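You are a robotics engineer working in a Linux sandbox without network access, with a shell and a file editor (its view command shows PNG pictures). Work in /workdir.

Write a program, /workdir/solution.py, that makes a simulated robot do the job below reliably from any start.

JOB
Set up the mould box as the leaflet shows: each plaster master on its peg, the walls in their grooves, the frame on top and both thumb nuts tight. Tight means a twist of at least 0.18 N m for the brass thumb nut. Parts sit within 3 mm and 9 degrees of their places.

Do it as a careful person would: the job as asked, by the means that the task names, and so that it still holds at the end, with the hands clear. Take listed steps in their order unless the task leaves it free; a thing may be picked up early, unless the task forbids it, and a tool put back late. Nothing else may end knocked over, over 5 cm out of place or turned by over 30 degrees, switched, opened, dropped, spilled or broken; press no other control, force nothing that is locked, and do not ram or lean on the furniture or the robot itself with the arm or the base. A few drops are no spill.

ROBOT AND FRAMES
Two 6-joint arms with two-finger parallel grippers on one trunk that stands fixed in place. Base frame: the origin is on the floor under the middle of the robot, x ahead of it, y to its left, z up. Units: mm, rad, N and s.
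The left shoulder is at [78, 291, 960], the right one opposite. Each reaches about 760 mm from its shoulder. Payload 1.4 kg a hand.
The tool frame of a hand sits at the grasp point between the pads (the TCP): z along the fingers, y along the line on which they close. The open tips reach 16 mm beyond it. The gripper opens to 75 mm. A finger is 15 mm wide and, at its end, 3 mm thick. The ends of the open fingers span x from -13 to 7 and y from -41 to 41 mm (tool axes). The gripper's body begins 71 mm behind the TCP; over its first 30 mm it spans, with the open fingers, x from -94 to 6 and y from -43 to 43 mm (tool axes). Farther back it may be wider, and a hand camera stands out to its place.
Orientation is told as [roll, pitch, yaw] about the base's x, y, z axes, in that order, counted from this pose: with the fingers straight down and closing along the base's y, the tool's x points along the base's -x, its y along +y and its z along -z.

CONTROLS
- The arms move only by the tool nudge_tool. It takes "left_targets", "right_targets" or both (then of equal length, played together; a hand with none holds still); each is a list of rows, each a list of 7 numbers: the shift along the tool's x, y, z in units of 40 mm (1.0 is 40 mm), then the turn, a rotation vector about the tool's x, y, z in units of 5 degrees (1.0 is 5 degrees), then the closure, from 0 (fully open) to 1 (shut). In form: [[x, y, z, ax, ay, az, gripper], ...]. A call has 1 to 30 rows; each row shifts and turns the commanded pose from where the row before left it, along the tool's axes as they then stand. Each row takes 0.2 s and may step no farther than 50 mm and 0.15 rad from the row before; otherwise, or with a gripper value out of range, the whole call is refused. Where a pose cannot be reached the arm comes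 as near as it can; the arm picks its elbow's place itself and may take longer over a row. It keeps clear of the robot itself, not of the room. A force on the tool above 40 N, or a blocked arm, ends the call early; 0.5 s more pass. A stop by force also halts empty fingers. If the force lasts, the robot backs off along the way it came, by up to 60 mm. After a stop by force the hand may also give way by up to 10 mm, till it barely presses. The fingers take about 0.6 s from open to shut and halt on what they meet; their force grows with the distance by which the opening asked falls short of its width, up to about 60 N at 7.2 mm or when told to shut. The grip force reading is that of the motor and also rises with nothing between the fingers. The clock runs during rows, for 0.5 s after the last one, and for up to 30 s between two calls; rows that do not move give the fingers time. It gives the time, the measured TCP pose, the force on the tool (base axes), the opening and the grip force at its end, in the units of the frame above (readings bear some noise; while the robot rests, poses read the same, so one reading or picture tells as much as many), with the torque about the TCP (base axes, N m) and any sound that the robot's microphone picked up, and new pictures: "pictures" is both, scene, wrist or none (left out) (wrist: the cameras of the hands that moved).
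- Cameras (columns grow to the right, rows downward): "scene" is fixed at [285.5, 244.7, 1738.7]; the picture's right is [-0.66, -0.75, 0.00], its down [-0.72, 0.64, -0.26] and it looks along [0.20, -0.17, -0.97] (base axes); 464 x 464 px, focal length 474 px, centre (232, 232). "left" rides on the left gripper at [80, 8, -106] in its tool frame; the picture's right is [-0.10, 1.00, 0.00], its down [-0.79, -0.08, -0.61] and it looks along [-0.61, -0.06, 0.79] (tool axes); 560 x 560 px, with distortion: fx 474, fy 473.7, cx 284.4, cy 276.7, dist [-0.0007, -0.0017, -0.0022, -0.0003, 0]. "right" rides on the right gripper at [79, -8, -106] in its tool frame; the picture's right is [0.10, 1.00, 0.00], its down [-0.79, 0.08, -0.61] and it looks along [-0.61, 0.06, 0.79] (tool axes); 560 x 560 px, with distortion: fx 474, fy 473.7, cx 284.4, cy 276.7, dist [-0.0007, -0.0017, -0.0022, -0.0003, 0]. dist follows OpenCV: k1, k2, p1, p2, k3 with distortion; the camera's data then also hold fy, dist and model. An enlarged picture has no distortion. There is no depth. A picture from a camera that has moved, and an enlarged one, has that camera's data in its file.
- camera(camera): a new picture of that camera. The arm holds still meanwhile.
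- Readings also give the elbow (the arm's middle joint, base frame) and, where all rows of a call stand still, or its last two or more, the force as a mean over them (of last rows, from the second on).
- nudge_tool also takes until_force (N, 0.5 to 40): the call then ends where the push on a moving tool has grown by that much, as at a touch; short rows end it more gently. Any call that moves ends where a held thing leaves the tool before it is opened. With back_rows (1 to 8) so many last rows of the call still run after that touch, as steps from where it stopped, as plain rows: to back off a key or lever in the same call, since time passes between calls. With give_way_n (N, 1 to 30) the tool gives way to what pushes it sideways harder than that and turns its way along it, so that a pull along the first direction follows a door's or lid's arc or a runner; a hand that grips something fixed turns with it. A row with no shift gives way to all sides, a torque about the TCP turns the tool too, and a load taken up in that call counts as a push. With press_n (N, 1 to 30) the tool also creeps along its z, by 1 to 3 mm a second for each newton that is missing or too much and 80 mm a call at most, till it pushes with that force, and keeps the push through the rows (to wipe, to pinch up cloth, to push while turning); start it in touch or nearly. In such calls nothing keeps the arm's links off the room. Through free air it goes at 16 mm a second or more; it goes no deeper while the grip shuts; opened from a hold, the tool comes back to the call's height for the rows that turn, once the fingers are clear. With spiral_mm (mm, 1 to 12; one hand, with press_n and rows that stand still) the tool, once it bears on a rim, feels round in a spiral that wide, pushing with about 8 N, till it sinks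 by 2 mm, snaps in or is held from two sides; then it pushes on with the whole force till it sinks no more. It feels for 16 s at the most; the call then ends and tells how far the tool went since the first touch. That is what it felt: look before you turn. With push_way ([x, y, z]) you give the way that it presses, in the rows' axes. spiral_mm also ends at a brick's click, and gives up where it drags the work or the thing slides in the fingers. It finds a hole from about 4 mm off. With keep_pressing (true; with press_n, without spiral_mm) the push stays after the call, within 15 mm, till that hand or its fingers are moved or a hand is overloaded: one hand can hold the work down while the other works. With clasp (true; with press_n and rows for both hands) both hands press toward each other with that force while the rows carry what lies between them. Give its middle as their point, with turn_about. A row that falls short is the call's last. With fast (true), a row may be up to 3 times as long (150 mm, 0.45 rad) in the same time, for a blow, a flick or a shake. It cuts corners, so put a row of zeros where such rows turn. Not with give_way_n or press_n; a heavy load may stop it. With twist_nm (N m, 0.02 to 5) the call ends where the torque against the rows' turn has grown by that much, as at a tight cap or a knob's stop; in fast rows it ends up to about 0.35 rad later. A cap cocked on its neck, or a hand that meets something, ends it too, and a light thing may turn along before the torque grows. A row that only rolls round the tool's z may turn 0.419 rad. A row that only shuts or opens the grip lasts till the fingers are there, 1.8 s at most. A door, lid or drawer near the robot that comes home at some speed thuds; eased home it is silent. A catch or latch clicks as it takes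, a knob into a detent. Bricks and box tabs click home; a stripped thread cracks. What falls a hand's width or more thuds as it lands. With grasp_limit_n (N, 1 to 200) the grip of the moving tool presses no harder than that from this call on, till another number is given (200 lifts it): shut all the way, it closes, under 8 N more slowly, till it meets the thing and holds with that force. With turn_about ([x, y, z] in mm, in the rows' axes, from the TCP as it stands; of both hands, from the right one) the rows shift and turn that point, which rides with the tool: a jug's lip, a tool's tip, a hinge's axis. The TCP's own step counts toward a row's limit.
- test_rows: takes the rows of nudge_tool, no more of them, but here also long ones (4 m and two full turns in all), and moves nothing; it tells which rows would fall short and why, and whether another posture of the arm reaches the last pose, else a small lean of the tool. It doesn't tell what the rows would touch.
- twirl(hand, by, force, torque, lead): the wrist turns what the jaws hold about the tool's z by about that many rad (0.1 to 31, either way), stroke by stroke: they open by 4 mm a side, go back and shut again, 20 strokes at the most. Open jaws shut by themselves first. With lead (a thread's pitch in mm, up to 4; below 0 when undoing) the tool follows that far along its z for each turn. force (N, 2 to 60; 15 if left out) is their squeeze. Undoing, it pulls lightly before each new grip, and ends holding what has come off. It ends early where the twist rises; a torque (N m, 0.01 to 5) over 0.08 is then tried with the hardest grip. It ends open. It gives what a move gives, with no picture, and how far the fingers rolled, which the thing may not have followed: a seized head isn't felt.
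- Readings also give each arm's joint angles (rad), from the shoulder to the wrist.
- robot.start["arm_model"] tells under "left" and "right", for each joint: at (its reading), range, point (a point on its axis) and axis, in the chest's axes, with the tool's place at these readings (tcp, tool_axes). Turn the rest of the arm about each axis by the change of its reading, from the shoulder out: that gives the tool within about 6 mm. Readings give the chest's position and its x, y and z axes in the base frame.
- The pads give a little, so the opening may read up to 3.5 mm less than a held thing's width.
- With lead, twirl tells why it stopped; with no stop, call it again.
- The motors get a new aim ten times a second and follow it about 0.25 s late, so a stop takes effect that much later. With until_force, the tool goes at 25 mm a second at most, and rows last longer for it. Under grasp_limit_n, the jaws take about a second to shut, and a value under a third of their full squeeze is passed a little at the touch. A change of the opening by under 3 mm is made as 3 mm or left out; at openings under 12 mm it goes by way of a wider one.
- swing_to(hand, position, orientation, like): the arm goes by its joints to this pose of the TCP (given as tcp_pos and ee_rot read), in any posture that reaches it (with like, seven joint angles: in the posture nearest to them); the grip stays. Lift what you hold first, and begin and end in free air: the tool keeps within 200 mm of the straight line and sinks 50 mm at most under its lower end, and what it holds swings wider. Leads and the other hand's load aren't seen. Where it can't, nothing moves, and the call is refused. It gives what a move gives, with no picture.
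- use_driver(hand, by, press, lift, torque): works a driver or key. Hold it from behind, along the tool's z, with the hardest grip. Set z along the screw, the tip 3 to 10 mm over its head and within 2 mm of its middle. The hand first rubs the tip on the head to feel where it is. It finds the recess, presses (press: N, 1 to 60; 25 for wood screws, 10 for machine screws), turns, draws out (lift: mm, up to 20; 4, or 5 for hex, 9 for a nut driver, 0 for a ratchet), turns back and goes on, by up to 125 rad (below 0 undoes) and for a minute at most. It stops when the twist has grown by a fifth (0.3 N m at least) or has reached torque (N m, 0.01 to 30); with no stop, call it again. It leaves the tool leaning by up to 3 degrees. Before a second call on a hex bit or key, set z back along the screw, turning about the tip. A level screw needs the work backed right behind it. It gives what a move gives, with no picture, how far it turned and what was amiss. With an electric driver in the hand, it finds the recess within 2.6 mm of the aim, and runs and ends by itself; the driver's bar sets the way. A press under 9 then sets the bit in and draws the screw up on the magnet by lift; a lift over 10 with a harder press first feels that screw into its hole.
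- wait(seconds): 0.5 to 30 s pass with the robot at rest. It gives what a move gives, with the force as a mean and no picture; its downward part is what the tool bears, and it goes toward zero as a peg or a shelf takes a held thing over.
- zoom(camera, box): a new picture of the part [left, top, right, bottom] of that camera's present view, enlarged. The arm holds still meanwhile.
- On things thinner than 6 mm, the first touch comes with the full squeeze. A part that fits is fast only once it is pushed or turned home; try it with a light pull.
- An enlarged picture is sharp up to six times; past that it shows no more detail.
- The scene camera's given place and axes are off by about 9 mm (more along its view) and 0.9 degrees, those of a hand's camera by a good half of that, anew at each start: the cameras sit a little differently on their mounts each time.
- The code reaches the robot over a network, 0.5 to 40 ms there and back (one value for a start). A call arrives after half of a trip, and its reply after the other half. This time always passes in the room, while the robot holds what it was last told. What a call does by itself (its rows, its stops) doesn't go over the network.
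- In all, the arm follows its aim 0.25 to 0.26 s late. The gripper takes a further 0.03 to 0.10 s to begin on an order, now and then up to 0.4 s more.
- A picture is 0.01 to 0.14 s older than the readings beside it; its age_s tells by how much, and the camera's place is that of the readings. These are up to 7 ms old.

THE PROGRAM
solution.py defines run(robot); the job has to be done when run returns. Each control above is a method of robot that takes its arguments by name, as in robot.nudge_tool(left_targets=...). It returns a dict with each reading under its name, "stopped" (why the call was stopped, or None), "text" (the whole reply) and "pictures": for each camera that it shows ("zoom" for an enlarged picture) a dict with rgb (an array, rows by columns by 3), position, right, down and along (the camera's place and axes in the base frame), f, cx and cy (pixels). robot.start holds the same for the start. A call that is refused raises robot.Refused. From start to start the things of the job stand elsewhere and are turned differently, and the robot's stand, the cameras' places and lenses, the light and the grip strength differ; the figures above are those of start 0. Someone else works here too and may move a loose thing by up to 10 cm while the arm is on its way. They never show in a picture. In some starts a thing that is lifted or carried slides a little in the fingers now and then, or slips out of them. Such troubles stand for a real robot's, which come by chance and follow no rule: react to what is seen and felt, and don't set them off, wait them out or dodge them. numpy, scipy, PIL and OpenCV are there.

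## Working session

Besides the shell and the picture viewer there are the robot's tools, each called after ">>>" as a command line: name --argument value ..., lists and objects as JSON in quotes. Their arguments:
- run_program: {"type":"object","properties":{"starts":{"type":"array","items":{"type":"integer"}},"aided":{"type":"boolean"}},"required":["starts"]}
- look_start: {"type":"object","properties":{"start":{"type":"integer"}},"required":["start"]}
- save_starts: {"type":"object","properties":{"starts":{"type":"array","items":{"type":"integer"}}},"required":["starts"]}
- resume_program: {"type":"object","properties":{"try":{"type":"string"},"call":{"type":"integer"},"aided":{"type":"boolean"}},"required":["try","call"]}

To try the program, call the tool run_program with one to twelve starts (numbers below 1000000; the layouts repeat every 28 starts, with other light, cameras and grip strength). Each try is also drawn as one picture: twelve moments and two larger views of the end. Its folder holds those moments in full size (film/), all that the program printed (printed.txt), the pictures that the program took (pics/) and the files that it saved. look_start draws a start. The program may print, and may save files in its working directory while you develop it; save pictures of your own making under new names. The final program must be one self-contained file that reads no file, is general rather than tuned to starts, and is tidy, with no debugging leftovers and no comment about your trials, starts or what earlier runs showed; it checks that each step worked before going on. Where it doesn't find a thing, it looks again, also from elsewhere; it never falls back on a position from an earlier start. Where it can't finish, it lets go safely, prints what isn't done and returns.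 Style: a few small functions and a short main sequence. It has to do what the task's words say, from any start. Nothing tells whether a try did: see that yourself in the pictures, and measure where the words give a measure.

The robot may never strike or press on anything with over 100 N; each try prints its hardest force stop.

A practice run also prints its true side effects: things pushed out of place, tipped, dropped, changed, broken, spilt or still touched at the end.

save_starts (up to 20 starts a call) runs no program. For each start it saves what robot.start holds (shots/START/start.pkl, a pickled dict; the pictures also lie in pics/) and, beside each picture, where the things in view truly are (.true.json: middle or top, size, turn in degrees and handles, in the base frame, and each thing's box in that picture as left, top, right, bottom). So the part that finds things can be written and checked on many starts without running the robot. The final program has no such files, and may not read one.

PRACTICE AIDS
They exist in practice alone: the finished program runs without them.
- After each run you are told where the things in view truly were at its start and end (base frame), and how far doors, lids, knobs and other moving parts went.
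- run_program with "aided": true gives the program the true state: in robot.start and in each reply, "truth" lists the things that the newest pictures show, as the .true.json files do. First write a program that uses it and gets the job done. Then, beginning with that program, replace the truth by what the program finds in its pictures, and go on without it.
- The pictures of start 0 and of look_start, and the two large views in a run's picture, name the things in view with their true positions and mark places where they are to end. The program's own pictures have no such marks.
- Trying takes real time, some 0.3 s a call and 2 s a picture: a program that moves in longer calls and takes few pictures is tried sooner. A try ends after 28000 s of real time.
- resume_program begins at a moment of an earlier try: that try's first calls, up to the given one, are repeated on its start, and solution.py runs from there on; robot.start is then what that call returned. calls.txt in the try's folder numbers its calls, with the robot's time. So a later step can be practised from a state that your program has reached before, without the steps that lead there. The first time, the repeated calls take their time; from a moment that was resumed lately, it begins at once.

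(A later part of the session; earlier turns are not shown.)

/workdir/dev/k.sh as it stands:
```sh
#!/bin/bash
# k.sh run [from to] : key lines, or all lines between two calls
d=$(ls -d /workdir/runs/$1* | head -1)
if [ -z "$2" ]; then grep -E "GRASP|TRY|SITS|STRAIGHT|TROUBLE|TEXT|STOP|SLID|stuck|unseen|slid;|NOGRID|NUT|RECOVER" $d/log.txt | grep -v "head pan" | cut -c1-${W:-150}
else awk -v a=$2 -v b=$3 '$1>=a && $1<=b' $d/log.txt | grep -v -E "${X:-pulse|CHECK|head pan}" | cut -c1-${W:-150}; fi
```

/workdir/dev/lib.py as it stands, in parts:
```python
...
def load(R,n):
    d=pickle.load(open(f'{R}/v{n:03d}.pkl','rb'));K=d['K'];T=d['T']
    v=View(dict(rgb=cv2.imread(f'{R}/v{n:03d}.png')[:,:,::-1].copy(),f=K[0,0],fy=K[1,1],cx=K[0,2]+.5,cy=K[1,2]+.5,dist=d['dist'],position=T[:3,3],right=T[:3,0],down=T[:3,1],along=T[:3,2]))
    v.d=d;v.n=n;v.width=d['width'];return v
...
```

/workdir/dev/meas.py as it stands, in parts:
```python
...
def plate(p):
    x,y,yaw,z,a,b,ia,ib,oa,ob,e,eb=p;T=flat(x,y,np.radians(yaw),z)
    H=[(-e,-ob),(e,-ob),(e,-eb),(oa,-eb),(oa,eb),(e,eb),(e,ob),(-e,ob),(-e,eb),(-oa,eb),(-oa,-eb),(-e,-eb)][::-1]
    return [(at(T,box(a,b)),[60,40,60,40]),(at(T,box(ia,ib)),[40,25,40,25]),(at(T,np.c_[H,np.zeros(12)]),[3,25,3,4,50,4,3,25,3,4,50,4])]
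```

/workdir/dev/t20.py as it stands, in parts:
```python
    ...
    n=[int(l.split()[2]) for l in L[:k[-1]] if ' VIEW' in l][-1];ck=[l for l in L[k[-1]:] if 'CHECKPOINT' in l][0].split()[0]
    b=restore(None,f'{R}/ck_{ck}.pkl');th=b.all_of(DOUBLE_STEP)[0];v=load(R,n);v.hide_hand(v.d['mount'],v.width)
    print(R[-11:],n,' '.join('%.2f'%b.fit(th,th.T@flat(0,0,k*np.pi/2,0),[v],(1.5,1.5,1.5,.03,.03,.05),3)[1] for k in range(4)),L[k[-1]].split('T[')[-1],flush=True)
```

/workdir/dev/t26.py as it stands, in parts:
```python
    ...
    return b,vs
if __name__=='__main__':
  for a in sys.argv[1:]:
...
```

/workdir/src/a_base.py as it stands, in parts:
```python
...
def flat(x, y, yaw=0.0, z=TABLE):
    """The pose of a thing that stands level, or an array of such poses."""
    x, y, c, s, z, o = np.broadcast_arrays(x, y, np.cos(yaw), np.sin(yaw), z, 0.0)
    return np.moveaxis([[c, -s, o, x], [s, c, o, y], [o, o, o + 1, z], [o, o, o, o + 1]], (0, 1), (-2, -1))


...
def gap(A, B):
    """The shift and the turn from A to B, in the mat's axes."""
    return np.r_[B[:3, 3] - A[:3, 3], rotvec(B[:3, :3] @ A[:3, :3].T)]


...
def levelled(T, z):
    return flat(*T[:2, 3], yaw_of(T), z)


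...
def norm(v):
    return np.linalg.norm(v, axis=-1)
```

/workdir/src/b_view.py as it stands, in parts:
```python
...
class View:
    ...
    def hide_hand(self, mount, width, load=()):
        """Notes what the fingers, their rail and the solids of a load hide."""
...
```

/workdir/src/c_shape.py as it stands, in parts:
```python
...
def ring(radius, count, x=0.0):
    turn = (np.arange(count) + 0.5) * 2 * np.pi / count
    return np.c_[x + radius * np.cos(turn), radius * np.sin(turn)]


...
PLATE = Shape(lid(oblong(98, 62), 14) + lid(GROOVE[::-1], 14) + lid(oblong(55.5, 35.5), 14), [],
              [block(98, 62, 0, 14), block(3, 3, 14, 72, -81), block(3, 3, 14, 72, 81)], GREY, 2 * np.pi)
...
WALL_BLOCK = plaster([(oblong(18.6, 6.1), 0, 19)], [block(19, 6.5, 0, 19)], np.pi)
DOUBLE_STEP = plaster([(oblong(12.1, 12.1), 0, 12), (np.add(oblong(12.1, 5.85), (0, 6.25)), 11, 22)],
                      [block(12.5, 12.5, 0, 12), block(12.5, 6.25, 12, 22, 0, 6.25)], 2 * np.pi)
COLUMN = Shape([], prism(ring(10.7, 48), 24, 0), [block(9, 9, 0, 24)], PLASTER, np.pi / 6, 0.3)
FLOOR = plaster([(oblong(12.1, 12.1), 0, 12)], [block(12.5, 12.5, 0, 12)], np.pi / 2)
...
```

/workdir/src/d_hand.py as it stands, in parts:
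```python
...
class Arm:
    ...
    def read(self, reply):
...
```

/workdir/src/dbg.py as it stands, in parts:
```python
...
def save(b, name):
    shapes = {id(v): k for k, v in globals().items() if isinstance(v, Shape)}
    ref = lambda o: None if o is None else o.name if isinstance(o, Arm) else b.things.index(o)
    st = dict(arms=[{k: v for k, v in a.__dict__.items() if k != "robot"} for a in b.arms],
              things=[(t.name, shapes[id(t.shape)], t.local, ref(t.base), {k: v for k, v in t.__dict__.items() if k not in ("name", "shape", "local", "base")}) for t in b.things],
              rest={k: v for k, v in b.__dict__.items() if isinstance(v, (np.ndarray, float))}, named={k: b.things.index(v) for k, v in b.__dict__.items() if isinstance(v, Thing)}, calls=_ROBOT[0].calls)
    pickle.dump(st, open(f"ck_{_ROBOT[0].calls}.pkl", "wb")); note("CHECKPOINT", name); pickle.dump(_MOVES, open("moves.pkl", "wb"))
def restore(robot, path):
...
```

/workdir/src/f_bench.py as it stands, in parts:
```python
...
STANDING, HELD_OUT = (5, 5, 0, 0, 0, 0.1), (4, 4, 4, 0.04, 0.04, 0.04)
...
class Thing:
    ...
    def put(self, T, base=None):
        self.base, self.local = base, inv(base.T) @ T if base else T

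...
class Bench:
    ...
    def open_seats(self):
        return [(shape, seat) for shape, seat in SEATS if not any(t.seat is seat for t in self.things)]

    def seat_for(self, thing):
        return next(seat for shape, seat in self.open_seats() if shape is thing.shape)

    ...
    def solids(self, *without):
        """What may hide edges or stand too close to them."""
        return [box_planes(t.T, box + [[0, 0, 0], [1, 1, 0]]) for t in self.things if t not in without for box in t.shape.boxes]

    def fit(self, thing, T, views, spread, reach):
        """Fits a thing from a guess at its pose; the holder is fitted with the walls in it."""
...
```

```bash
cd /workdir && for s in 85 87 92; do echo == $s; grep -n TROUBLE runs/047_start$s/log.txt; done; grep -h miscount runs/047*/log.txt; echo; dev/k.sh 047_start92 | grep -A200 "GRASP frame" | head -60
```

```text
== 85
75:77 TROUBLE Lost('the fingers missed the plate')
== 87
221:163 TROUBLE Lost('the left hand lost its load or met something')
779:578 TROUBLE Lost('the short wall is not in its seat')
== 92
90:87 TROUBLE Lost('the thumb nut is not where it was')
703:499 TROUBLE Trouble('the long wall has moved')
892:604 TROUBLE Trouble('the frame would not go in')
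60 miscount 0 (-11.8,12.1) (-4.1,18)
139 miscount 0 (-10.8,11.3) (-4.5,19.1)
62 miscount 0 (-11.2,11.8) (-20.9,14.6)
60 miscount 0 (28.1,16.3) (34.9,16.1)
228 miscount 0 (29.3,16.1) (35.3,16.6)
642 miscount 0 (29.9,16.1) (35.2,16.9)
62 miscount 50.8 (20.4,14.6) (-16.5,15.1)
62 miscount 0 (-0.8,16.7) (-3.9,12.6)
145 miscount 0 (0.7,16.4) (-3.7,13.4)
62 miscount 0 (-12.8,15.7) (-20,14.1)
62 miscount 0 (-16.8,15.9) (-0.7,19.2)
285 miscount 0 (-15.1,15.4) (-0.3,19.3)
60 miscount 0 (-21.4,13.3) (-22.5,15)
147 miscount 0 (-21,14.3) (-22.8,15.5)
677 miscount 0 (-19.7,14.7) (-23.1,16.2)
66 miscount 50.8 (-35.3,15.1) (-62.6,15.1)
60 miscount 0 (-13.6,15.8) (-28.6,12.7)
62 miscount 0 (-9.9,20.3) (-4.2,18.5)
60 miscount 0 (-10,10.5) (-2.9,15.1)
148 miscount 0 (-8.8,10.7) (-2,15.2)
574 miscount 0 (-8.2,10.1) (-2.6,15.2)

512 GRASP frame right cost 12.97 at (588,-154.6) lean 0.45 to (402.3,107.1)
540   TRY 0 frame (4.1,-0.3,19.7) (-0.4,-0.1,-0.2) depth -0.13 F (1.6,3,8)
550   TRY 1 frame (0.6,-2.7,23.7) (0.8,-0.8,1) depth -5.53 F (1.7,1.9,10.3)
557   TRY 2 frame (2.1,-3.1,17.6) (-0.5,-1.3,0.1) depth -0.14 F (-3.7,-2.8,2.6)
567   TRY 3 frame (3.7,-1.1,19.5) (0,-0.1,-0.1) depth 0.46 F (-0.6,0.6,8.4)
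577   TRY 4 frame (0.2,-3.9,22.3) (1,-0.9,1.1) depth -4.6 F (-1.1,-0.7,8.3)
587   TRY 5 frame (3.7,1.7,19.1) (0.5,-0.1,-0.3) depth 0.35 F (-4.7,-3.7,5.8)
594   TRY 6 frame (3.1,-2.3,19.1) (0.2,-0.1,0.1) depth 0.6 F (-1.5,-2.4,7.3)
604   TRY 7 frame (2.6,2.1,19.4) (0,-0.1,0) depth 0.46 F (-1.6,-1.8,7.3)
604 TROUBLE Trouble('the frame would not go in')
689 STRAIGHTEN long wall 0.61
709   SITS long wall True (-0.2,0,0) (-0.5,0.2,0) T[0.1,-0.7,-0.0 y-0 t0]
709   SITS long wall True (0.2,0,0) (-0.9,0.1,0) T[0.5,-0.8,-0.0 y-0 t0]
709 GRASP frame right cost 15.53 at (591,-155.1) lean 0.45 to (400.5,96.4)
736   TRY 0 frame (1,-0.2,7.3) (-0.4,-0.3,-0.2) depth 11.91 F (2.3,1.1,-2.5)
741   SITS frame True (-0.4,0,-0.5) (-0.4,0,-0.1) T[0.8,-1.2,-0.5 y-0 t0]
741 GRASP thumb nut left cost 0.37 at (406,244.4) lean 0.0 to (382.2,17.6)
757  load SLID thumb nut (0,0,-6.5) (0,0,0) ncc 0.35 0.08 T[1.4,-0.9,0.6 y14 t3]
759  load SLID thumb nut (0,0,-6) (0,0,0) ncc 0.32 0.11 T[0.7,-0.9,0.4 y15 t3]
764  load SLID thumb nut (0,0,-8.5) (0,0,0) ncc 0.38 0.0 T[0.4,-0.6,-1.0 y15 t0]
764   TRY 0 thumb nut (0.1,-0.2,-1.5) (-0.5,0,-0.1) depth 9.39 F (-3.4,2.5,-1.6)
769   SITS thumb nut True (0,0.3,0.3) (0.2,0.3,0.3) T[0.1,-0.4,0.8 y15 t0]
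769 GRASP thumb nut right cost 1.81 at (338.3,-206.3) lean 0.0 to (344,-76)
793 GRASP thumb nut left cost 0.49 at (342.1,-78.9) lean 0.0 to (419.2,175.5)
814  load SLID thumb nut (0,0,-3.5) (0,0,0) ncc 0.17 0.13 T[0.7,-0.4,-3.2 y-14 t1]
822   TRY 0 thumb nut (-0.3,0,0.4) (0.1,0.2,0) depth 7.54 F (-0.9,0.9,2.8)
827   SITS thumb nut True (0,-0.1,0.2) (-0.3,0,0) T[0.5,-0.3,0.7 y-14 t0]
827 NUT left 1.7 -2.4
846   NUT turns 0.65 depth 25.8 F (1.5,-2.5,10) idle 0.07 (-2,0,0,1,-1,0,0)
863   NUT turns 1.31 depth 25.3 F (1.1,-1.9,9) idle 0.07 (1,-2,0,3,3,0,-3)
880   NUT turns 1.96 depth 23.5 F (1.9,-3.3,8.9) idle 0.07 (6,0,3,-2,0,0,0)
899   NUT turns 2.61 depth 26.7 F (-0.5,-3.9,10.2) idle 0.07 (0,-2,1,-4,3,0,-2)
915   NUT turns 3.26 depth 25.3 F (1.6,-3.6,10) idle 0.08 (0,3,2,0,3,0,0)
934   NUT turns 3.92 depth 26.6 F (1.5,-3.9,9.1) idle 0.07 (0,0,-3,-1,-1,3,-1)
953   NUT turns 4.57 depth 24.2 F (-0.8,-3.2,10.7) idle 0.07 (0,1,-1,3,3,0,1)
971   NUT turns 5.0 depth 40.7 F (4.9,-0.7,13.4) idle 0.07 (1,6,4,0,0,-3,1)
974 NUT right 2.8 -1.3
997   NUT turns 0.65 depth 27.5 F (5.8,-0.3,7.7) idle 0.11 (0,1,-4,0,0,-4,-2)
1018   NUT turns 1.31 depth 31.5 F (4.7,1,9.1) idle 0.1 (-3,0,-2,0,2,-1,-2)
1037   NUT turns 1.96 depth 29.7 F (5.2,0.2,8.3) idle 0.1 (0,0,-1,0,-3,-2,-3)
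1053   NUT turns 2.61 depth 25.3 F (5.8,2.4,7) idle 0.09 (-1,3,0,-1,-3,0,-3)
1069   NUT turns 3.26 depth 26.8 F (5.9,0.6,6.5) idle 0.09 (0,3,0,-1,0,-1,-3)
1088   NUT turns 3.92 depth 28.7 F (5.6,0.9,8.6) idle 0.09 (3,0,0,1,0,0,-3)
1105   NUT turns 4.57 depth 31.8 F (4.1,-0.6,8.9) idle 0.09 (4,4,3,4,1,-1,-3)
1124   NUT turns 5.22 depth 50.1 F (3.8,-2.9,15) idle 0.09 (2,6,0,4,2,1,1,-3,2)
1143   NUT turns 5.87 depth 49.5 F (3.1,-2.8,15.2) idle 0.09 (2,1,5,2,3,0,-3,-1,-6)
1162   NUT turns 6.14 depth 55.4 F (-8.3,-4.4,18.1) idle 0.09 (0,3,10,7,10,10,18,26)
1165 NUT left 1.7 -2.4
1187   NUT turns 5.65 depth 39.9 F (-3.7,-3.1,17.6) idle 0.07 (3,6,4,0,3,3,0,6,1)
1212   NUT turns 6.08 depth 56.1 F (2.8,-0.6,19.4) idle 0.07 (6,1,4,10,13,13,12,18,17,21,27,37)
1215 NUT right 2.8 -1.3
1235   NUT turns 6.18 depth 54.4 F (-8.4,-7.8,20.2) idle 0.09 (46,54)
```

```bash
cd /workdir && W=170 dev/k.sh 047_start92 512 570 | grep -v "slid?" 
```

```text
512  VIEW 142  (-0.3,-0.3,0.3)
512  plate hidden
512  sight plate (0.1,0,0) (0,0,0.1) s 0.85 T[3.6,10.8,0.0 y1 t0]
512  sight long wall (0.1,0,0) (0.1,0.4,-0.1) s 0.65 T[2.8,10.7,-0.0 y0 t0]
512   SITS long wall True (-0.1,0.1,0) (-0.4,0,-0.1) T[2.8,10.7,-0.0 y0 t0]
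512  sight long wall (0,0.1,0) (-0.5,-1.8,0) s 0.74 T[4.0,11.1,-0.0 y0 t1]
512   SITS long wall True (0.1,0,0) (-1.9,0,0) T[4.0,11.1,-0.0 y0 t1]
512 GRASP frame right cost 12.97 at (588,-154.6) lean 0.45 to (402.3,107.1)
514 left carry (270,380,960) h 843.16 room 25.0 miss (-0.1,-2.9,-6.2)
516 right carry (591,-227,822) h 822.02 room 25.0 miss (1.3,-0.7,-4.6)
517  VIEW 143  (0.6,4.4,1.3)
517  sight frame (-0.1,0.1,0) (0,0,0) s 0.98 T[1.2,0.2,0.0 y0 t0]
518  go (2.1,-2,-1.8) (3,-8,7,4,0,0)
521  VIEW 144  (-0.3,-0.2,-0.4)
521  sight frame (-0.1,-0.1,0) (0,0,0) s 0.94 T[1.1,0.1,0.0 y0 t0]
523  go (3.7,0,3.1) (0,1,5,5,-2,-1)
525  grip 0 -> 38.7 49.4
525   grasp miss (0.7,0.6,-1) (-0.1,0.3,0.2)
526  go (4.7,0.8,7.9) (0,11,4,5,0,0)
527  VIEW 145  (0.1,-0.4,-0.3)
527  load frame (0.1,0.2,-0.2) (0.2,-0.3,0) s 0.89 T[1.4,0.1,-0.6 y0 t1]
529 right carry (381,37,855) h 784.94 room 10.83 miss (4.5,3.4,5.5)
530  VIEW 146  (0,-0.7,-0.4)
530  load frame (0.3,-0.1,-0.1) (-0.1,0.1,-0.1) s 0.96 T[0.5,-0.6,-0.3 y-0 t2]
530  plate hidden
530  sight plate (0.4,-0.5,0) (0,0,-0.4) s 0.22 T[4.0,10.3,0.0 y0 t0]
531  go (3.5,4.4,5.7) (-2,12,-1,18,-2,0)
532  VIEW 147  (0.5,-0.5,0)
532  load frame (0.1,0,0.2) (0.1,-0.1,0) s 0.95 T[0.7,-0.5,-0.6 y0 t2]
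532  plate hidden
532  sight plate (0.2,1.4,0) (0,0,0.1) s 0.26 T[3.8,12.2,0.0 y1 t0]
537   before (2.7,-1.8,23) (-0.6,-0.8,0)
538  go (2.6,2.1,-5.7) (0,-9,-10,33,-2,0)
538   landed (2.8,-2.2,19.4) (-0.5,-0.6,0) -0.79
540  VIEW 148  (0.9,-0.4,0.8)
540  load frame (-0.1,0,0.7) (0.4,-0.1,0) s 0.94 T[1.4,-1.1,-0.3 y0 t1]
540  plate hidden
540  sight plate (0.2,1,0) (0,0,0) s 0.24 T[3.8,11.7,0.0 y0 t0]
540   TRY 0 frame (4.1,-0.3,19.7) (-0.4,-0.1,-0.2) depth -0.13 F (1.6,3,8)
541  go (3.4,3.4,2.5) (0,0,6,10,-2,0)
542  VIEW 149  (-0.2,-0.6,-1)
542  load frame (0.1,0,-0.1) (0,0,0) s 0.95 T[1.0,-1.4,-1.1 y-0 t1]
542  plate hidden
542  sight plate (0.1,1.4,0) (0,0,0.1) s 0.24 T[3.7,12.1,0.0 y1 t0]
547   before (0.9,0,25.5) (0,-0.1,0)
548  go (0.2,1.4,-9.6) (0,-15,-13,30,7,-4)
548   landed (1.5,-0.1,23.5) (0.3,-0.4,0.2) -4.45
550  VIEW 150  (-1.1,1.8,1.4)
550  load frame (0,0,0) (0,0,0) s 0.95 T[0.8,-1.2,-0.3 y-0 t1]
550  plate hidden
550  sight plate (0.4,1.2,0) (0,0,-0.1) s 0.24 T[4.0,12.0,0.0 y0 t0]
550   TRY 1 frame (0.6,-2.7,23.7) (0.8,-0.8,1) depth -5.53 F (1.7,1.9,10.3)
551  go (3,3.7,5.6) (0,6,9,4,2,0)
552  VIEW 151  (0.3,-1,-1.4)
552  load frame (-0.9,0.2,1.7) (-0.4,-3.2,0.6) s 0.44 T[-0.4,-1.2,-2.3 y1 t1]
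552  plate hidden
552  sight plate (0,0,0) (0,0,-0.1) s 0.2 T[3.6,10.7,0.0 y0 t0]
555   before (-4.3,0.4,25.8) (-0.2,-0.3,-0.1)
556  go (4.1,4.7,-4.7) (0,-7,-8,41,3,-1)
556   landed (2,-3.2,17.4) (-0.6,-1.4,0.1) -0.02
557  VIEW 152  (0,-0.2,0.2)
557  load frame (-1,0.1,1.7) (-0.4,-3.2,0.6) s 0.44 T[-0.0,-1.4,-2.7 y0 t2]
557  plate hidden
557  sight plate (0.1,0.4,0) (0,0,-0.5) s 0.12 T[3.7,11.2,0.0 y0 t0]
557   TRY 2 frame (2.1,-3.1,17.6) (-0.5,-1.3,0.1) depth -0.14 F (-3.7,-2.8,2.6)
558  go (4.2,4.2,6.3) (0,10,5,10,-1,-7)
559  VIEW 153  (-0.1,0.3,-0.2)
559  load frame (0.3,0,1.1) (0,-0.1,0) s 0.95 T[0.8,-1.2,-0.6 y-0 t2]
559  plate hidden
559  sight plate (0.4,1.6,0) (0,0,-0.1) s 0.26 T[4.0,12.4,0.0 y0 t0]
564   before (2.4,-2,22.4) (-0.4,-0.8,-0.1)
565  go (2.6,3.1,-4.4) (0,-8,-5,29,2,2)
565   landed (3.8,-1.7,17.9) (-0.3,-0.8,-0.1) 0.59
567  VIEW 154  (0.2,0.6,1.4)
567  load frame (0,0.1,1.1) (0.7,-0.2,0.1) s 0.95 T[1.7,-0.6,-0.5 y0 t0]
567  plate hidden
567  sight plate (0.2,0.9,0) (0,0,0.1) s 0.22 T[3.8,11.7,0.0 y1 t0]
567   TRY 3 frame (3.7,-1.1,19.5) (0,-0.1,-0.1) depth 0.46 F (-0.6,0.6,8.4)
568  go (1,1,-2.1) (0,-2,-5,14,0,-1)
569  VIEW 155  (0.6,-1.3,-1.3)
569  load frame (0.1,0,0) (0,0,0) s 0.94 T[1.5,-1.5,-0.6 y0 t1]
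569  plate hidden
569  sight plate (0.3,0.9,0) (0,0,-0.1) s 0.27 T[3.9,11.7,0.0 y0 t0]
```

```bash
cd /workdir && W=170 dev/k.sh 047_start85 60 80; echo; W=170 dev/k.sh 047_start87 555 580;  W=170 dev/k.sh 047_start92 490 500
```

```text
60  VIEW 19  (1,0.2,0.6)
60 right mount (-1.6,-2.1,-5.9) 0.86
60 miscount 0 (-11.8,12.1) (-4.1,18)
60  there? plate (2453.2,122.8,0) 0.9
60  there? frame (2412.6,-125.2,14) 0.97
60  there? holder (2382.4,354.9,0) 0.75
60  there? long wall (0,0,0) 0.67
60  there? long wall (0.1,0,0) 0.76
60  there? short wall (0,0,0) 0.79
60  there? short wall (-0.1,-0.1,0) 0.92
60  found wall block 0.86 T[-0.6,0.3,0.5 y1 t0]
60  found double step 0.74 T[-1.1,0.7,0.0 y1 t0]
60  found column 0.9 T[-1.1,0.7,0.0 y4 t0]
60  found floor square 0.83 T[-0.5,0.4,0.0 y-0 t0]
60  found thumb nut 0.85 T[-1.4,0.0,0.5 y15 t0]
60  found thumb nut 0.87 T[-1.0,0.3,0.5 y13 t0]
60 GRASP plate left cost 9.8 at (453.2,122.8) lean 0.0 to (420,120)
62 right carry (270,-380,960) h 960.0 room 25.0 miss (-1.2,-0.4,-1.8)
64 left carry (405,103,820) h 820.5 room 16.89 miss (-1.5,1.7,-3.8)
65  VIEW 20  (3.5,3.4,0.4)
65  sight plate (0,-0.2,0) (0,0,-0.1) s 0.92 T[-0.5,0.3,0.0 y-0 t0]
66  go (-3.4,-0.7,-5.1) (-3,-12,0,0,6,0)
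69  VIEW 21  (0,1.2,0.2)
69  sight plate (0.1,-0.1,0) (0,0,0) s 0.86 T[-0.4,0.2,0.0 y-0 t0]
72  go (-3.7,1.9,-4.9) (0,-12,0,-6,0,0)
77  grip 0 -> 0.0 44.7
77   grasp miss (3.3,-3.5,5.7) (0.5,0.5,0.1)
77 TROUBLE Lost('the fingers missed the plate')
79  grip 12.0 -> 11.9 0.1
80  go (1.3,-1.3,2.4) (0,3,5,0,0,-1)

555  go (1.8,-0.2,2.9) (0,2,9,-5,1,1)
555   landed (-2,0,35.6) (0.1,0.3,0) 8.22
556  VIEW 143  (-0.1,0.1,-0.3)
556  slid? (0.2,-0.2,-2.4) (0.1,0.6,0.1) s 0.8 0.84
556  load short wall (-0.6,0.1,-0.1) (0.1,0.6,-0.1) s 0.8 T[49.6,1.9,1.1 y0 t1]
556  sight plate (0,0,0) (0,0,0) s 0.91 T[49.7,1.4,0.0 y0 t0]
556   TRY 0 short wall (-2.7,0,35.1) (0,1,-0.1) depth 8.2 F (-1.1,0,-0.9)
557  go (0.5,0.7,-0.1) (2,2,-3,5,1,0)
558  VIEW 144  (-0.1,0.8,0.2)
558  slid? (-0.3,0.1,-0.5) (0.2,0.5,0) s 0.86 0.83
558  load short wall (-0.4,0.4,-0.4) (0.4,0.6,0.1) s 0.86 T[49.0,1.9,1.4 y0 t0]
558  sight plate (-13.7,2.4,0) (0,0,0.1) s 0.86 T[36.0,3.9,0.0 y0 t0]
563   before (6.4,-0.5,9.6) (0,-1.1,-0.1)
564  go (-6.1,0.4,-6.5) (0,-21,4,-17,4,5)
564   stuck at 3.87 (7.6,0.9,2.6)
566  VIEW 145  (0.6,-0.2,0.7)
566  SLID (3.5,-0.8,-2.5) (-0.9,-5.8,0.7) s 0.55 0.86
566  load short wall (3.5,-0.8,-2.5) (-0.9,-5.8,0.7) s 0.86 T[50.8,1.6,-1.8 y0 t3]
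566  sight plate (-4.7,0.5,0) (0,0,1.1) s 0.87 T[33.3,3.4,0.0 y0 t0]
566   down (17.8,0.2,0.4) (0.4,-7.9,-0.2) F (-1.4,-1.2,7.2)
567  go (-10.2,1.2,-0.9) (0,-7,-2,-35,1,0)
568  VIEW 146  (0.9,-0.6,-0.9)
568  SLID (-3.7,1,-1.7) (1.7,7.6,-0.3) s 0.41 0.68
568  load short wall (-3.7,1,-1.7) (1.7,7.6,-0.3) s 0.68 T[49.8,2.1,-3.3 y-0 t2]
568  plate hidden
568  sight plate (0,0,0) (0,0,0) s 0.74 T[33.3,3.3,0.0 y0 t0]
573   before (6.9,-0.1,9.2) (0,-1.1,-0.1)
574  go (-8,0.5,-4.6) (-1,-12,-3,-19,0,0)
574   down (9.7,0.8,0.7) (0,-2,0) F (-4.6,0.6,0.8)
576  grip 11.5 -> 11.2 0.0
577  go (2.5,0.3,-0.3) (1,-2,4,5,0,0)
578  VIEW 147  (-2.5,0.4,0.3)
578  sight plate (0.1,-0.1,0) (0,0,2.1) s 0.44 T[37.3,2.2,0.0 y0 t0]
578 SEATED short wall
578  sight short wall (0,0,0) (0,0,0) s 0.45 T[40.2,1.7,-0.0 y-2 t0]
578   SITS short wall False (0,0,0) (0,0,0) T[40.2,1.7,0.0 y-2 t0]
578 TROUBLE Lost('the short wall is not in its seat')
580  grip 23.2 -> 23.2 0.1
490  go (-8.8,3.6,-5.4) (0,-13,-6,-20,0,-1)
490   stuck at 3.1 (11.3,-1.5,1.5)
492  VIEW 137  (0.1,0.4,0.8)
492  slid? (0,0,0) (0,0,0.1) s 0.79 0.79
492  load short wall (0,0,0) (0,0,0.1) s 0.79 T[2.4,-0.5,-1.9 y-0 t2]
492  plate hidden
492  sight plate (3.5,-0.9,0) (0,0,0.8) s 0.77 T[-6.8,1.0,0.0 y0 t0]
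492   down (8.4,-0.1,1.2) (-0.2,-2.3,-0.5) F (1.1,0.2,4.4)
494  grip 11.7 -> 12.2 0.1
495  go (3.7,-1.3,1.9) (0,1,7,5,0,0)
496  VIEW 138  (-1.5,0.4,-0.4)
496  sight plate (0.1,0,0) (0,0,0) s 0.69 T[-6.7,1.0,0.0 y0 t0]
496 SEATED short wall
496  sight short wall (0.7,-0.2,0.1) (0.4,1.3,-0.2) s 0.81 T[-3.7,1.0,-1.9 y0 t1]
496   SITS short wall True (-0.7,0,0.1) (-0.1,-1.3,-0.2) T[-3.7,1.0,-1.9 y0 t1]
496  sight long wall (0.1,0,0) (4,16.8,0) s 0.46 T[-2.4,0.3,-1.0 y0 t5]
496   SITS long wall True (0,0.1,0) (-17.2,0,0) T[-2.4,0.3,-1.0 y0 t5]
496 STRAIGHTEN long wall 0.18
498 left carry (430,87,855) h 832.17 room 10.08 miss (1.5,-2.5,5.6)
499  VIEW 139  (0.1,-0.1,-0.5)
499  sight plate (10.3,9.8,0) (0,0,0) s 0.83 T[3.6,10.8,0.0 y0 t0]
499 TROUBLE Trouble('the long wall has moved')
500  go (0.2,-0.8,0.3) (-1,5,-8,9,0,-1)
```

```bash
cd /workdir && W=170 dev/k.sh 047_start92 468 492 | grep -v "slid?"; cat dev/o.py | head -40; python3 dev/o.py 047_start87 3 500 143 144 145; cp v/a.png v/a1.png; python3 dev/o.py 047_start92 3 500 134 135 136 137 138 139
```

```text
468  go (1.8,1.1,2.6) (1,2,7,-3,0,0)
469  VIEW 131  (0.2,0.4,-0.2)
469  load short wall (0.4,0.4,-0.2) (0.1,-0.3,0.2) s 0.75 T[0.5,-0.5,0.1 y-0 t0]
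471 left carry (416,159,866) h 875.71 room 19.97 miss (1.3,1.6,-0.4)
472  VIEW 132  (0.7,2.2,-0.6)
472  load short wall (0.2,0.1,-0.2) (0.3,0.2,0.1) s 0.81 T[0.6,-0.3,-0.3 y0 t0]
472  sight plate (-1.7,-6.3,0) (0,0,0) s 0.91 T[0.5,-0.5,0.0 y-0 t0]
473  go (1.9,-0.5,1.1) (0,-1,7,-1,-2,2)
474  VIEW 133  (0.2,1.1,0)
474  SLID (0.9,-0.3,-1.4) (-0.1,-0.3,0) s 0.67 0.75
474  load short wall (0.9,-0.3,-1.4) (-0.1,-0.3,0) s 0.75 T[2.1,-0.9,-1.9 y-0 t0]
474  sight plate (0,0,0) (0,0,0) s 0.92 T[0.4,-0.5,0.0 y-0 t0]
477   before (0.1,0.1,48.8) (0,-0.3,0)
478  go (0.8,-0.5,1.2) (0,0,6,-4,1,1)
478   landed (-1,0.4,37.3) (0.1,0.1,0.1) 6.63
479  VIEW 134  (0,-0.9,0)
479  load short wall (0.2,0,0.2) (0.1,-0.3,0) s 0.81 T[1.5,-0.7,-1.5 y0 t0]
479  sight plate (-0.1,0.1,0) (0,0,0) s 0.85 T[0.4,-0.4,0.0 y-0 t0]
479   TRY 0 short wall (-0.4,-0.5,37.5) (0.1,-0.2,0) depth 6.34 F (-1.1,0.6,-0.7)
480  go (-0.5,0.6,-6.1) (1,-13,-2,10,3,3)
480   stuck at 2.31 (0.9,-0.3,2.1)
482  VIEW 135  (-0.2,0.1,0.8)
482  load short wall (1.2,-0.4,1.2) (-0.6,-1.6,0.1) s 0.9 T[2.9,-0.9,0.0 y1 t0]
482  sight plate (-12.6,3.3,0) (0,0,0) s 0.83 T[-12.3,2.9,0.0 y-0 t0]
482   down (14.7,-0.5,3.1) (-0.2,-1.9,0.1) F (-2.2,0,7)
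483  go (-7.4,2,-0.9) (-1,-7,1,-29,1,0)
484  VIEW 136  (1.3,-0.3,-1)
484  load short wall (-1,0.4,-1.2) (0.5,1.5,0) s 0.76 T[1.5,-0.4,-1.6 y-0 t0]
484  plate hidden
484  sight plate (-1.2,0.3,0) (0,0,0.3) s 0.48 T[-12.4,3.1,0.0 y-0 t0]
489   before (9.1,-1,9.5) (-0.4,-1.9,0)
490  go (-8.8,3.6,-5.4) (0,-13,-6,-20,0,-1)
490   stuck at 3.1 (11.3,-1.5,1.5)
492  VIEW 137  (0.1,0.4,0.8)
492  load short wall (0,0,0) (0,0,0.1) s 0.79 T[2.4,-0.5,-1.9 y-0 t2]
492  plate hidden
492  sight plate (3.5,-0.9,0) (0,0,0.8) s 0.77 T[-6.8,1.0,0.0 y0 t0]
492   down (8.4,-0.1,1.2) (-0.2,-2.3,-0.5) F (1.1,0.2,4.4)
# o.py run cols size n[:k[:which]] ... : views with the fitted edges; k = enlargement round fit number which
exec(open('/workdir/dev/lib.py').read())
R=glob.glob('/workdir/runs/'+sys.argv[1])[0];S=int(sys.argv[3]);ims=[]
for a in sys.argv[4:]:
    n,k,w=(a.split(':')+['1','-1'][len(a.split(':'))-1:])[:3];n,k,w=int(n),float(k),int(w);v=load(R,n)
    it=[x for f in sorted(glob.glob(f'{R}/o{n:03d}_*.pkl'),key=lambda f:int(f.split('_')[-1][:-4])) for x in pickle.load(open(f,'rb'))]
    P=[v.project(at(T,globals()[s].edges[m[:len(globals()[s].edges)] if len(m)==len(globals()[s].edges) else slice(None),0])) for s,T,m in it]
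    b=int(560/k);c=np.median(P[w],0) if P and len(P[w]) else np.array([280,200]);o=(c-b/2).astype(int).clip(0,560-b)
    im=cv2.resize(v.rgb[o[1]:o[1]+b,o[0]:o[0]+b,::-1],(S,S),interpolation=cv2.INTER_CUBIC if S>b else cv2.INTER_AREA)
    for j,p in enumerate(P):
        for q in (p-o+.5)*S/b-.5: cv2.circle(im,tuple((q*16).round().astype(int).tolist()),12,[(0,0,255),(0,255,0),(255,0,255),(0,255,255)][j%4],-1,cv2.LINE_AA,4)
    cv2.putText(im,str(n),(4,16),0,.55,(0,255,255),1);ims.append(im)
tile(ims,int(sys.argv[2]))
```

View /workdir/v/a1.png

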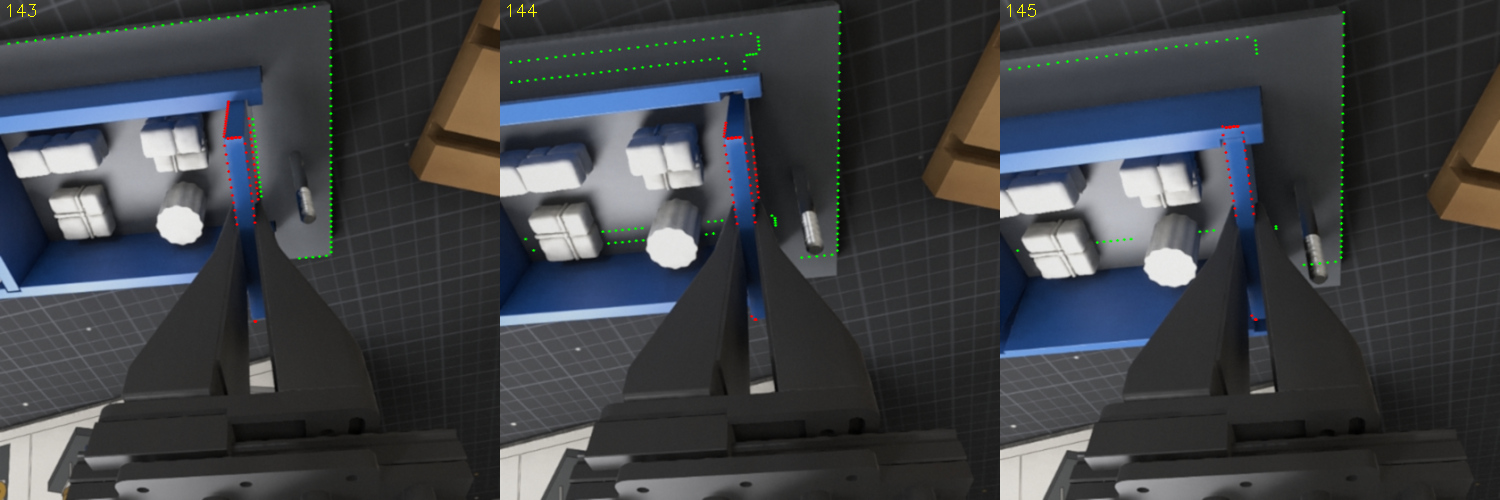

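View /workdir/v/a.png

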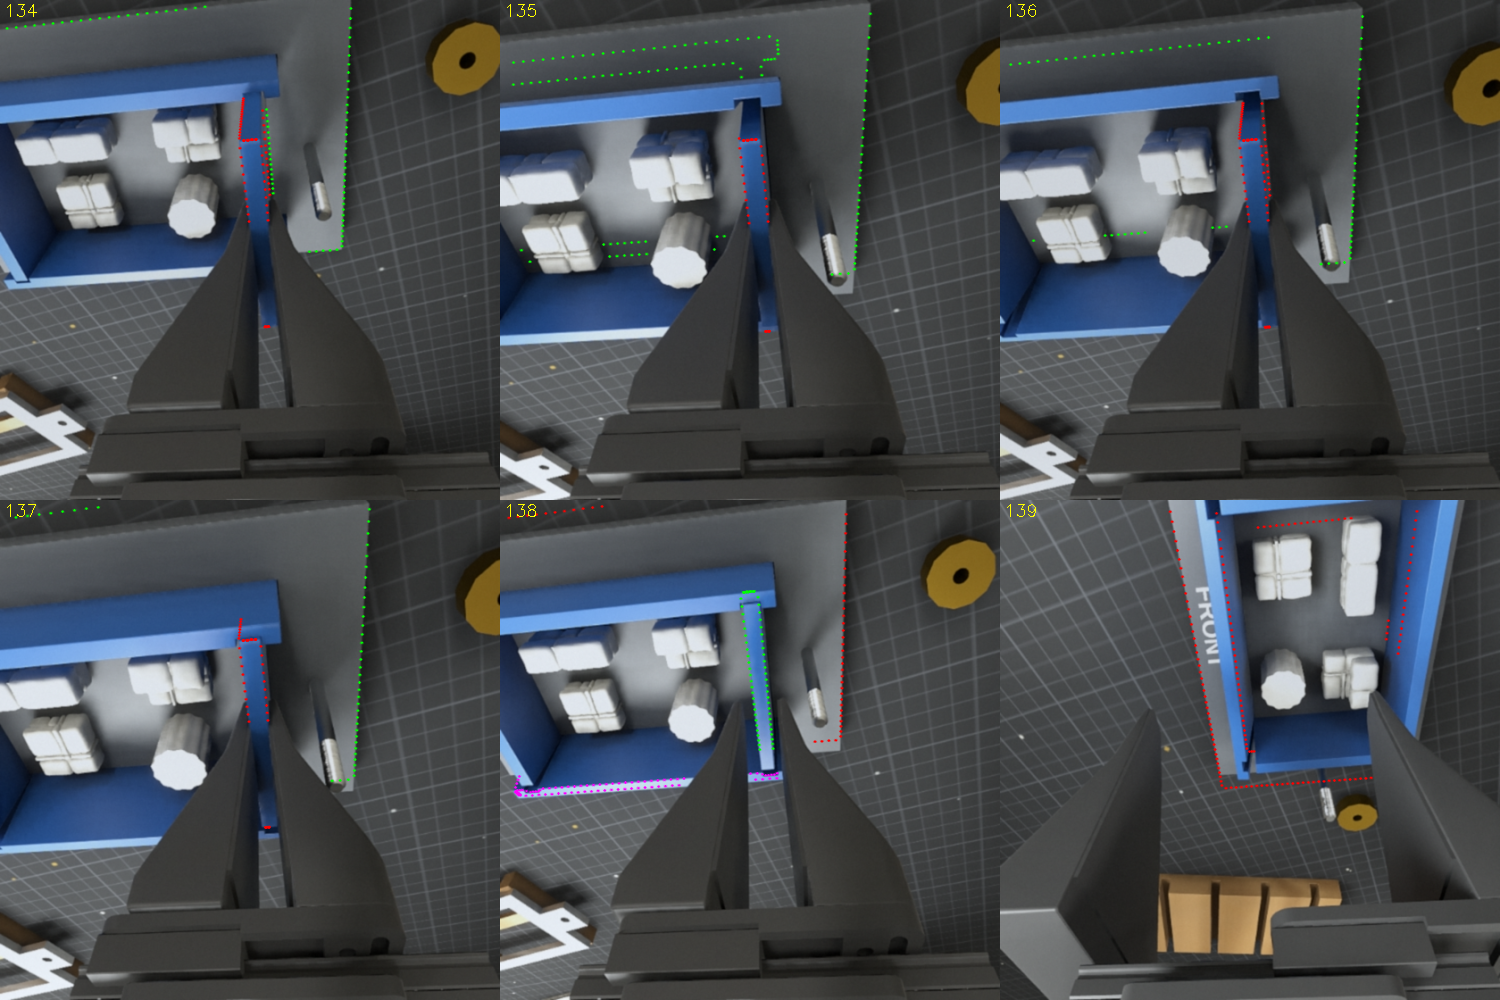

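```bash
cd /workdir && cat > dev/t35.py <<'EOF'
# plate fits with and without the seated masters, on logged views
import os
os.environ['OPENBLAS_NUM_THREADS']='1';os.environ['OMP_NUM_THREADS']='1'
exec(open('/workdir/dev/lib.py').read())
cv2.setNumThreads(1)
import re
def states(R):
    L=open(R+'/log.txt').read().split('\n');ck=None;n=None;seen=set()
    for l in L:
        w=l.split()
        if 'CHECKPOINT' in l: ck=w[0]
        if ' VIEW' in l: n=int(w[2])
        if 'sight plate' in l and ck and n not in seen:
            seen.add(n);b=restore(None,f'{R}/ck_{ck}.pkl');v=load(R,n);arm=getattr(b,v.d['name']);v.hide_hand(arm.mount,v.width)
            tr=[t for t in v.d['truth'] or [] if 'plate' in t['name']]
            if not tr or not b.riders(b.plate): continue
            off=np.array([-12.3,15.3])+[50.8*round((b.plate.T[0,3]-tr[0]['centre'][0]+12.3)/50.8),0]
            true=flat(*(np.array(tr[0]['centre'][:2])+off),np.radians(tr[0]['yaw']))
            t=b.load(arm)
            if t: t.put(v.d['tool']@t.local if v.width<t.width+2 else true@b.seat_for(t))
            b.plate.put(true)
            yield b,v,true,l,t
def pfit(b,v,T,kinds,reach=4):
    b.plate.put(T)
    riders=[(t.shape,t.local,b.solids(t)) for t in b.riders(b.plate) if t.shape in kinds]
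    return fit(PLATE,T,[v],STANDING,reach,b.solids(b.plate),levelled(T,T[2,3]),riders)
M=(WALL_BLOCK,DOUBLE_STEP,COLUMN,FLOOR)
if __name__=='__main__':
  for R in sys.argv[1:]:
    for k,(b,v,true,l,t) in enumerate(states(R)):
        if len(b.riders(b.plate))<5 and k%4: continue
        if not b.open_seats() and k%3: continue
        row=[R[-2:],v.n,len(b.riders(b.plate))]
        for kinds in ((),M):
            T,s=pfit(b,v,true@flat(.7,.7,0,0),kinds);e=gap(true,T)
            alt=[pfit(b,v,U,kinds) for U in flat(*np.r_[ring(7,6),ring(14,12)][::2].T,0,0)@true] if k%2==0 or s<.75 else []
            f=max([s2 for U,s2 in alt if norm(gap(T,U)[:2])>4] or [0])
            row+=[e[0].round(1),e[1].round(1),np.degrees(e[5]).round(1),round(s,2),round(f,2)]
        print(*row,flush=True)
EOF
(timeout 560 python3 dev/t35.py runs/047_start{87,96,85,88,89,90} > /tmp/a.txt 2>&1 & timeout 560 python3 dev/t35.py runs/047_start{92,86,91,93,94,95} > /tmp/b.txt 2>&1; wait); cat /tmp/a.txt /tmp/b.txt > /tmp/c.txt; wc -l /tmp/c.txt; python3 - <<'EOF'
import numpy as np
A=np.array([l.split() for l in open('/tmp/c.txt') if len(l.split())==13],float)
np.set_printoptions(precision=2,suppress=True,linewidth=200)
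for lo,hi in ((1,4),(5,6),(7,8),(9,11)):
    B=A[(A[:,2]>=lo)&(A[:,2]<=hi)]
    print(lo,hi,len(B))
    for o in (3,8):
        e=np.hypot(B[:,o]-np.median(B[:,o]),B[:,o+1]-np.median(B[:,o+1]))
        print('  med',np.median(B[:,o:o+3],0),'e50/90/max',np.percentile(e,[50,90,100]),'yaw',np.percentile(abs(B[:,o+2]),[50,90,100]),'s',np.percentile(B[:,o+3],[0,5,25,50]),'false',np.percentile(B[:,o+4],[50,90,100]),'margin',np.percentile(B[:,o+3]-B[:,o+4],[0,5,20]))
print(A[(A[:,11]<.65)|(A[:,11]-A[:,12]<.05)|(A[:,6]-A[:,7]<-.05)])
EOF
```

```text
511 /tmp/c.txt
1 4 55
  med [-0.3  0.1  0.2] e50/90/max [1.14 1.61 1.71] yaw [0.2 0.5 0.6] s [0.83 0.85 0.9  0.93] false [0.57 0.68 0.73] margin [0.21 0.23 0.27]
  med [-0.3  0.1  0.2] e50/90/max [1.12 1.61 1.71] yaw [0.2 0.5 0.5] s [0.68 0.73 0.77 0.83] false [0.48 0.58 0.71] margin [0.2  0.22 0.29]
5 6 127
  med [-0.3  0.   0.2] e50/90/max [1.17 1.66 1.75] yaw [0.2 0.5 0.6] s [0.49 0.61 0.77 0.9 ] false [0.49 0.79 0.92] margin [-0.33 -0.03  0.14]
  med [-0.3  0.   0.2] e50/90/max [1.2  1.69 1.84] yaw [0.2 0.4 0.7] s [0.58 0.64 0.7  0.75] false [0.35 0.43 0.55] margin [0.19 0.27 0.32]
7 8 135
  med [0.1 0.  0.2] e50/90/max [1.03 1.75 3.41] yaw [0.3 0.5 0.9] s [0.   0.35 0.69 0.81] false [0.48 0.81 0.99] margin [-0.56 -0.27 -0.03]
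  med [0.1 0.  0.2] e50/90/max [0.85 1.88 2.42] yaw [0.2 0.5 0.8] s [0.39 0.58 0.71 0.75] false [0.35 0.45 0.52] margin [-0.06  0.19  0.3 ]
9 11 194
  med [-0.2  0.1  0.1] e50/90/max [1.03 1.48 1.84] yaw [0.3 0.4 0.5] s [0.38 0.61 0.77 0.92] false [0.52 0.72 0.93] margin [-0.16 -0.03  0.08]
  med [-0.1  0.1  0.1] e50/90/max [1.   1.57 2.2 ] yaw [0.3 0.5 0.7] s [0.65 0.67 0.75 0.8 ] false [0.34 0.53 0.76] margin [0.07 0.24 0.31]
[[ 87.   135.     6.    -1.2    1.4    0.2    0.6    0.65  -1.2    1.4    0.3    0.68   0.37]
 [ 87.   136.     6.    -1.3    1.4    0.1    0.49   0.73  -1.3    1.4    0.4    0.64   0.31]
 [ 87.   144.     7.    -2.8    1.8    0.1    0.59   0.45  -1.3    1.5    0.1    0.63   0.33]
 [ 87.   145.     7.    -1.2    0.8    0.3    0.7    0.49  -1.3    0.8    0.3    0.63   0.33]
 [ 87.   146.     7.    -2.9    1.1    0.3    0.54   0.78  -1.6    0.8    0.3    0.57   0.38]
 [ 87.   147.     7.    -1.4    0.8    0.4    0.64   0.39  -1.4    0.8    0.4    0.61   0.35]
 [ 87.   167.     8.    -1.4    1.     0.3    0.37   0.75  -1.4    0.7    0.4    0.6    0.37]
 [ 96.   161.     8.    -0.4    0.4    0.4    0.62   0.78  -0.3    0.4    0.4    0.56   0.4 ]
 [ 96.   162.     8.    -0.5    0.4    0.4    0.72   0.81  -0.9    0.8    0.4    0.6    0.48]
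 [ 96.   164.     8.    -0.5    0.5   -0.3    0.46   0.62  -1.7    1.4   -0.1    0.44   0.5 ]
 [ 85.   102.     6.    -1.5    0.7    0.5    0.75   0.81  -1.4    0.6    0.4    0.7    0.26]
 [ 88.    92.     8.     0.9    0.3    0.     0.     0.55  -0.7   -0.1   -0.2    0.72   0.4 ]
 [ 88.    93.     8.     0.9    0.3    0.     0.     0.11  -1.     0.7   -0.     0.72   0.42]
 [ 88.   144.    11.    -1.     0.3   -0.3    0.83   0.88  -1.1    0.2   -0.3    0.71   0.3 ]
 [ 89.   131.     9.    -1.4    0.7    0.4    0.68   0.82  -1.5    0.6    0.5    0.8    0.73]
 [ 89.   134.     9.    -1.4    0.6    0.3    0.69   0.79  -1.5    0.5    0.4    0.8    0.  ]
 [ 90.   108.     6.    -1.    -1.     0.2    0.59   0.92   0.4   -1.4    0.1    0.73   0.34]
 [ 90.   128.     8.     0.4   -1.2    0.2    0.49   0.64   0.2   -1.1   -0.1    0.7    0.43]
 [ 92.   133.     7.    -1.1   -0.1   -0.5    0.73   0.8    0.4   -0.4   -0.5    0.74   0.33]
 [ 92.   134.     7.    -1.2   -0.    -0.5    0.69   0.78   0.4   -0.4   -0.5    0.73   0.37]
 [ 92.   135.     7.    -1.5    0.1   -0.5    0.62   0.46  -1.5    0.1   -0.4    0.45   0.27]
 [ 92.   136.     7.    -1.3    0.3   -0.2    0.57   0.67  -1.3    0.3   -0.2    0.42   0.28]
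 [ 92.   137.     7.    -1.6   -0.3    0.4    0.57   0.76  -1.6   -0.3    0.4    0.39   0.31]
 [ 92.   140.     8.     0.8   -1.1    0.5    0.57   0.52   0.8   -0.5    0.4    0.63   0.4 ]
 [ 92.   141.     8.     0.7   -1.1    0.5    0.36   0.39   0.6   -0.4    0.2    0.56   0.32]
 [ 92.   142.     8.     0.8   -1.1    0.5    0.35   0.36   0.8   -0.4    0.2    0.58   0.4 ]
 [ 92.   188.     8.     0.8   -0.9   -0.2    0.35   0.42   0.8   -0.2   -0.4    0.59   0.36]
 [ 92.   189.     8.     0.8   -0.9   -0.1    0.42   0.47   0.8   -0.3   -0.3    0.62   0.39]
 [ 92.   216.    10.     0.7   -0.5   -0.2    0.81   0.91   0.8   -0.5   -0.2    0.83   0.57]
 [ 92.   217.    10.     1.4   -0.3   -0.2    0.71   0.82   1.    -0.1   -0.2    0.76   0.  ]
 [ 92.   218.    10.     0.9   -0.2   -0.2    0.81   0.91   0.9   -0.1   -0.2    0.84   0.65]
 [ 91.   119.     6.    -1.1   -0.4    0.     0.58   0.82   0.3   -0.1    0.     0.7    0.4 ]
 [ 91.   136.     8.     0.8   -0.3    0.9    0.5    0.86   0.2   -0.2    0.2    0.78   0.  ]
 [ 91.   137.     8.     0.8   -0.5    0.     0.     0.48   0.3   -0.     0.2    0.77   0.34]
 [ 91.   138.     8.     0.3   -0.6    0.1    0.58   0.74   0.1    0.     0.1    0.75   0.35]
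 [ 93.    96.     6.    -0.3   -0.1   -0.1    0.7    0.49  -0.3   -0.1   -0.1    0.64   0.31]
 [ 93.    97.     6.    -0.4   -0.1   -0.1    0.68   0.58  -0.4   -0.2   -0.1    0.63   0.37]
 [ 93.    98.     6.    -0.3   -0.    -0.1    0.66   0.39  -0.3   -0.    -0.1    0.64   0.31]
 [ 93.    99.     6.    -0.3   -0.1   -0.2    0.73   0.49  -0.3   -0.1   -0.2    0.64   0.38]
 [ 93.   100.     6.    -0.4   -0.2   -0.1    0.78   0.    -0.3   -0.2   -0.1    0.62   0.38]
 [ 93.   101.     6.    -0.3   -0.2   -0.2    0.64   0.5   -0.3   -0.3   -0.3    0.58   0.33]
 [ 93.   102.     6.    -0.3   -0.2   -0.1    0.73   0.6   -0.3   -0.2   -0.2    0.61   0.32]
 [ 93.   119.     8.    -0.    -0.1    0.8    0.52   0.77  -0.    -0.1    0.6    0.72   0.41]
 [ 93.   120.     8.     1.    -0.     0.     0.     0.56  -0.1    0.     0.7    0.69   0.41]
 [ 93.   121.     8.     0.4   -0.6    0.5    0.59   0.68   0.1   -0.3    0.6    0.68   0.42]
 [ 93.   122.     8.     0.3   -0.6    0.5    0.58   0.88  -0.    -0.2    0.5    0.73   0.4 ]
 [ 94.    96.     8.    -0.9   -0.3    0.     0.     0.31  -0.7    0.4   -0.2    0.81   0.42]
 [ 94.   104.     9.    -1.1   -0.2   -0.     0.57   0.64  -0.7    0.2   -0.4    0.69   0.26]
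 [ 95.    96.     6.     0.4    1.6   -0.     0.68   0.74   0.2    1.7   -0.1    0.71   0.42]
 [ 95.    97.     6.     0.4    1.5   -0.     0.53   0.63   0.1    1.7   -0.1    0.65   0.38]
 [ 95.   104.     7.     0.3    1.7    0.     0.7    0.85   0.1    1.9    0.1    0.73   0.41]
 [ 95.   105.     7.     0.3    1.7    0.     0.69   0.84   0.1    1.9    0.1    0.72   0.4 ]
 [ 95.   106.     7.     0.3    1.7    0.     0.64   0.85   0.1    1.8    0.1    0.72   0.43]
 [ 95.   129.    10.     0.2    1.6    0.4    0.38   0.54   0.9    1.4    0.6    0.74   0.39]]
```

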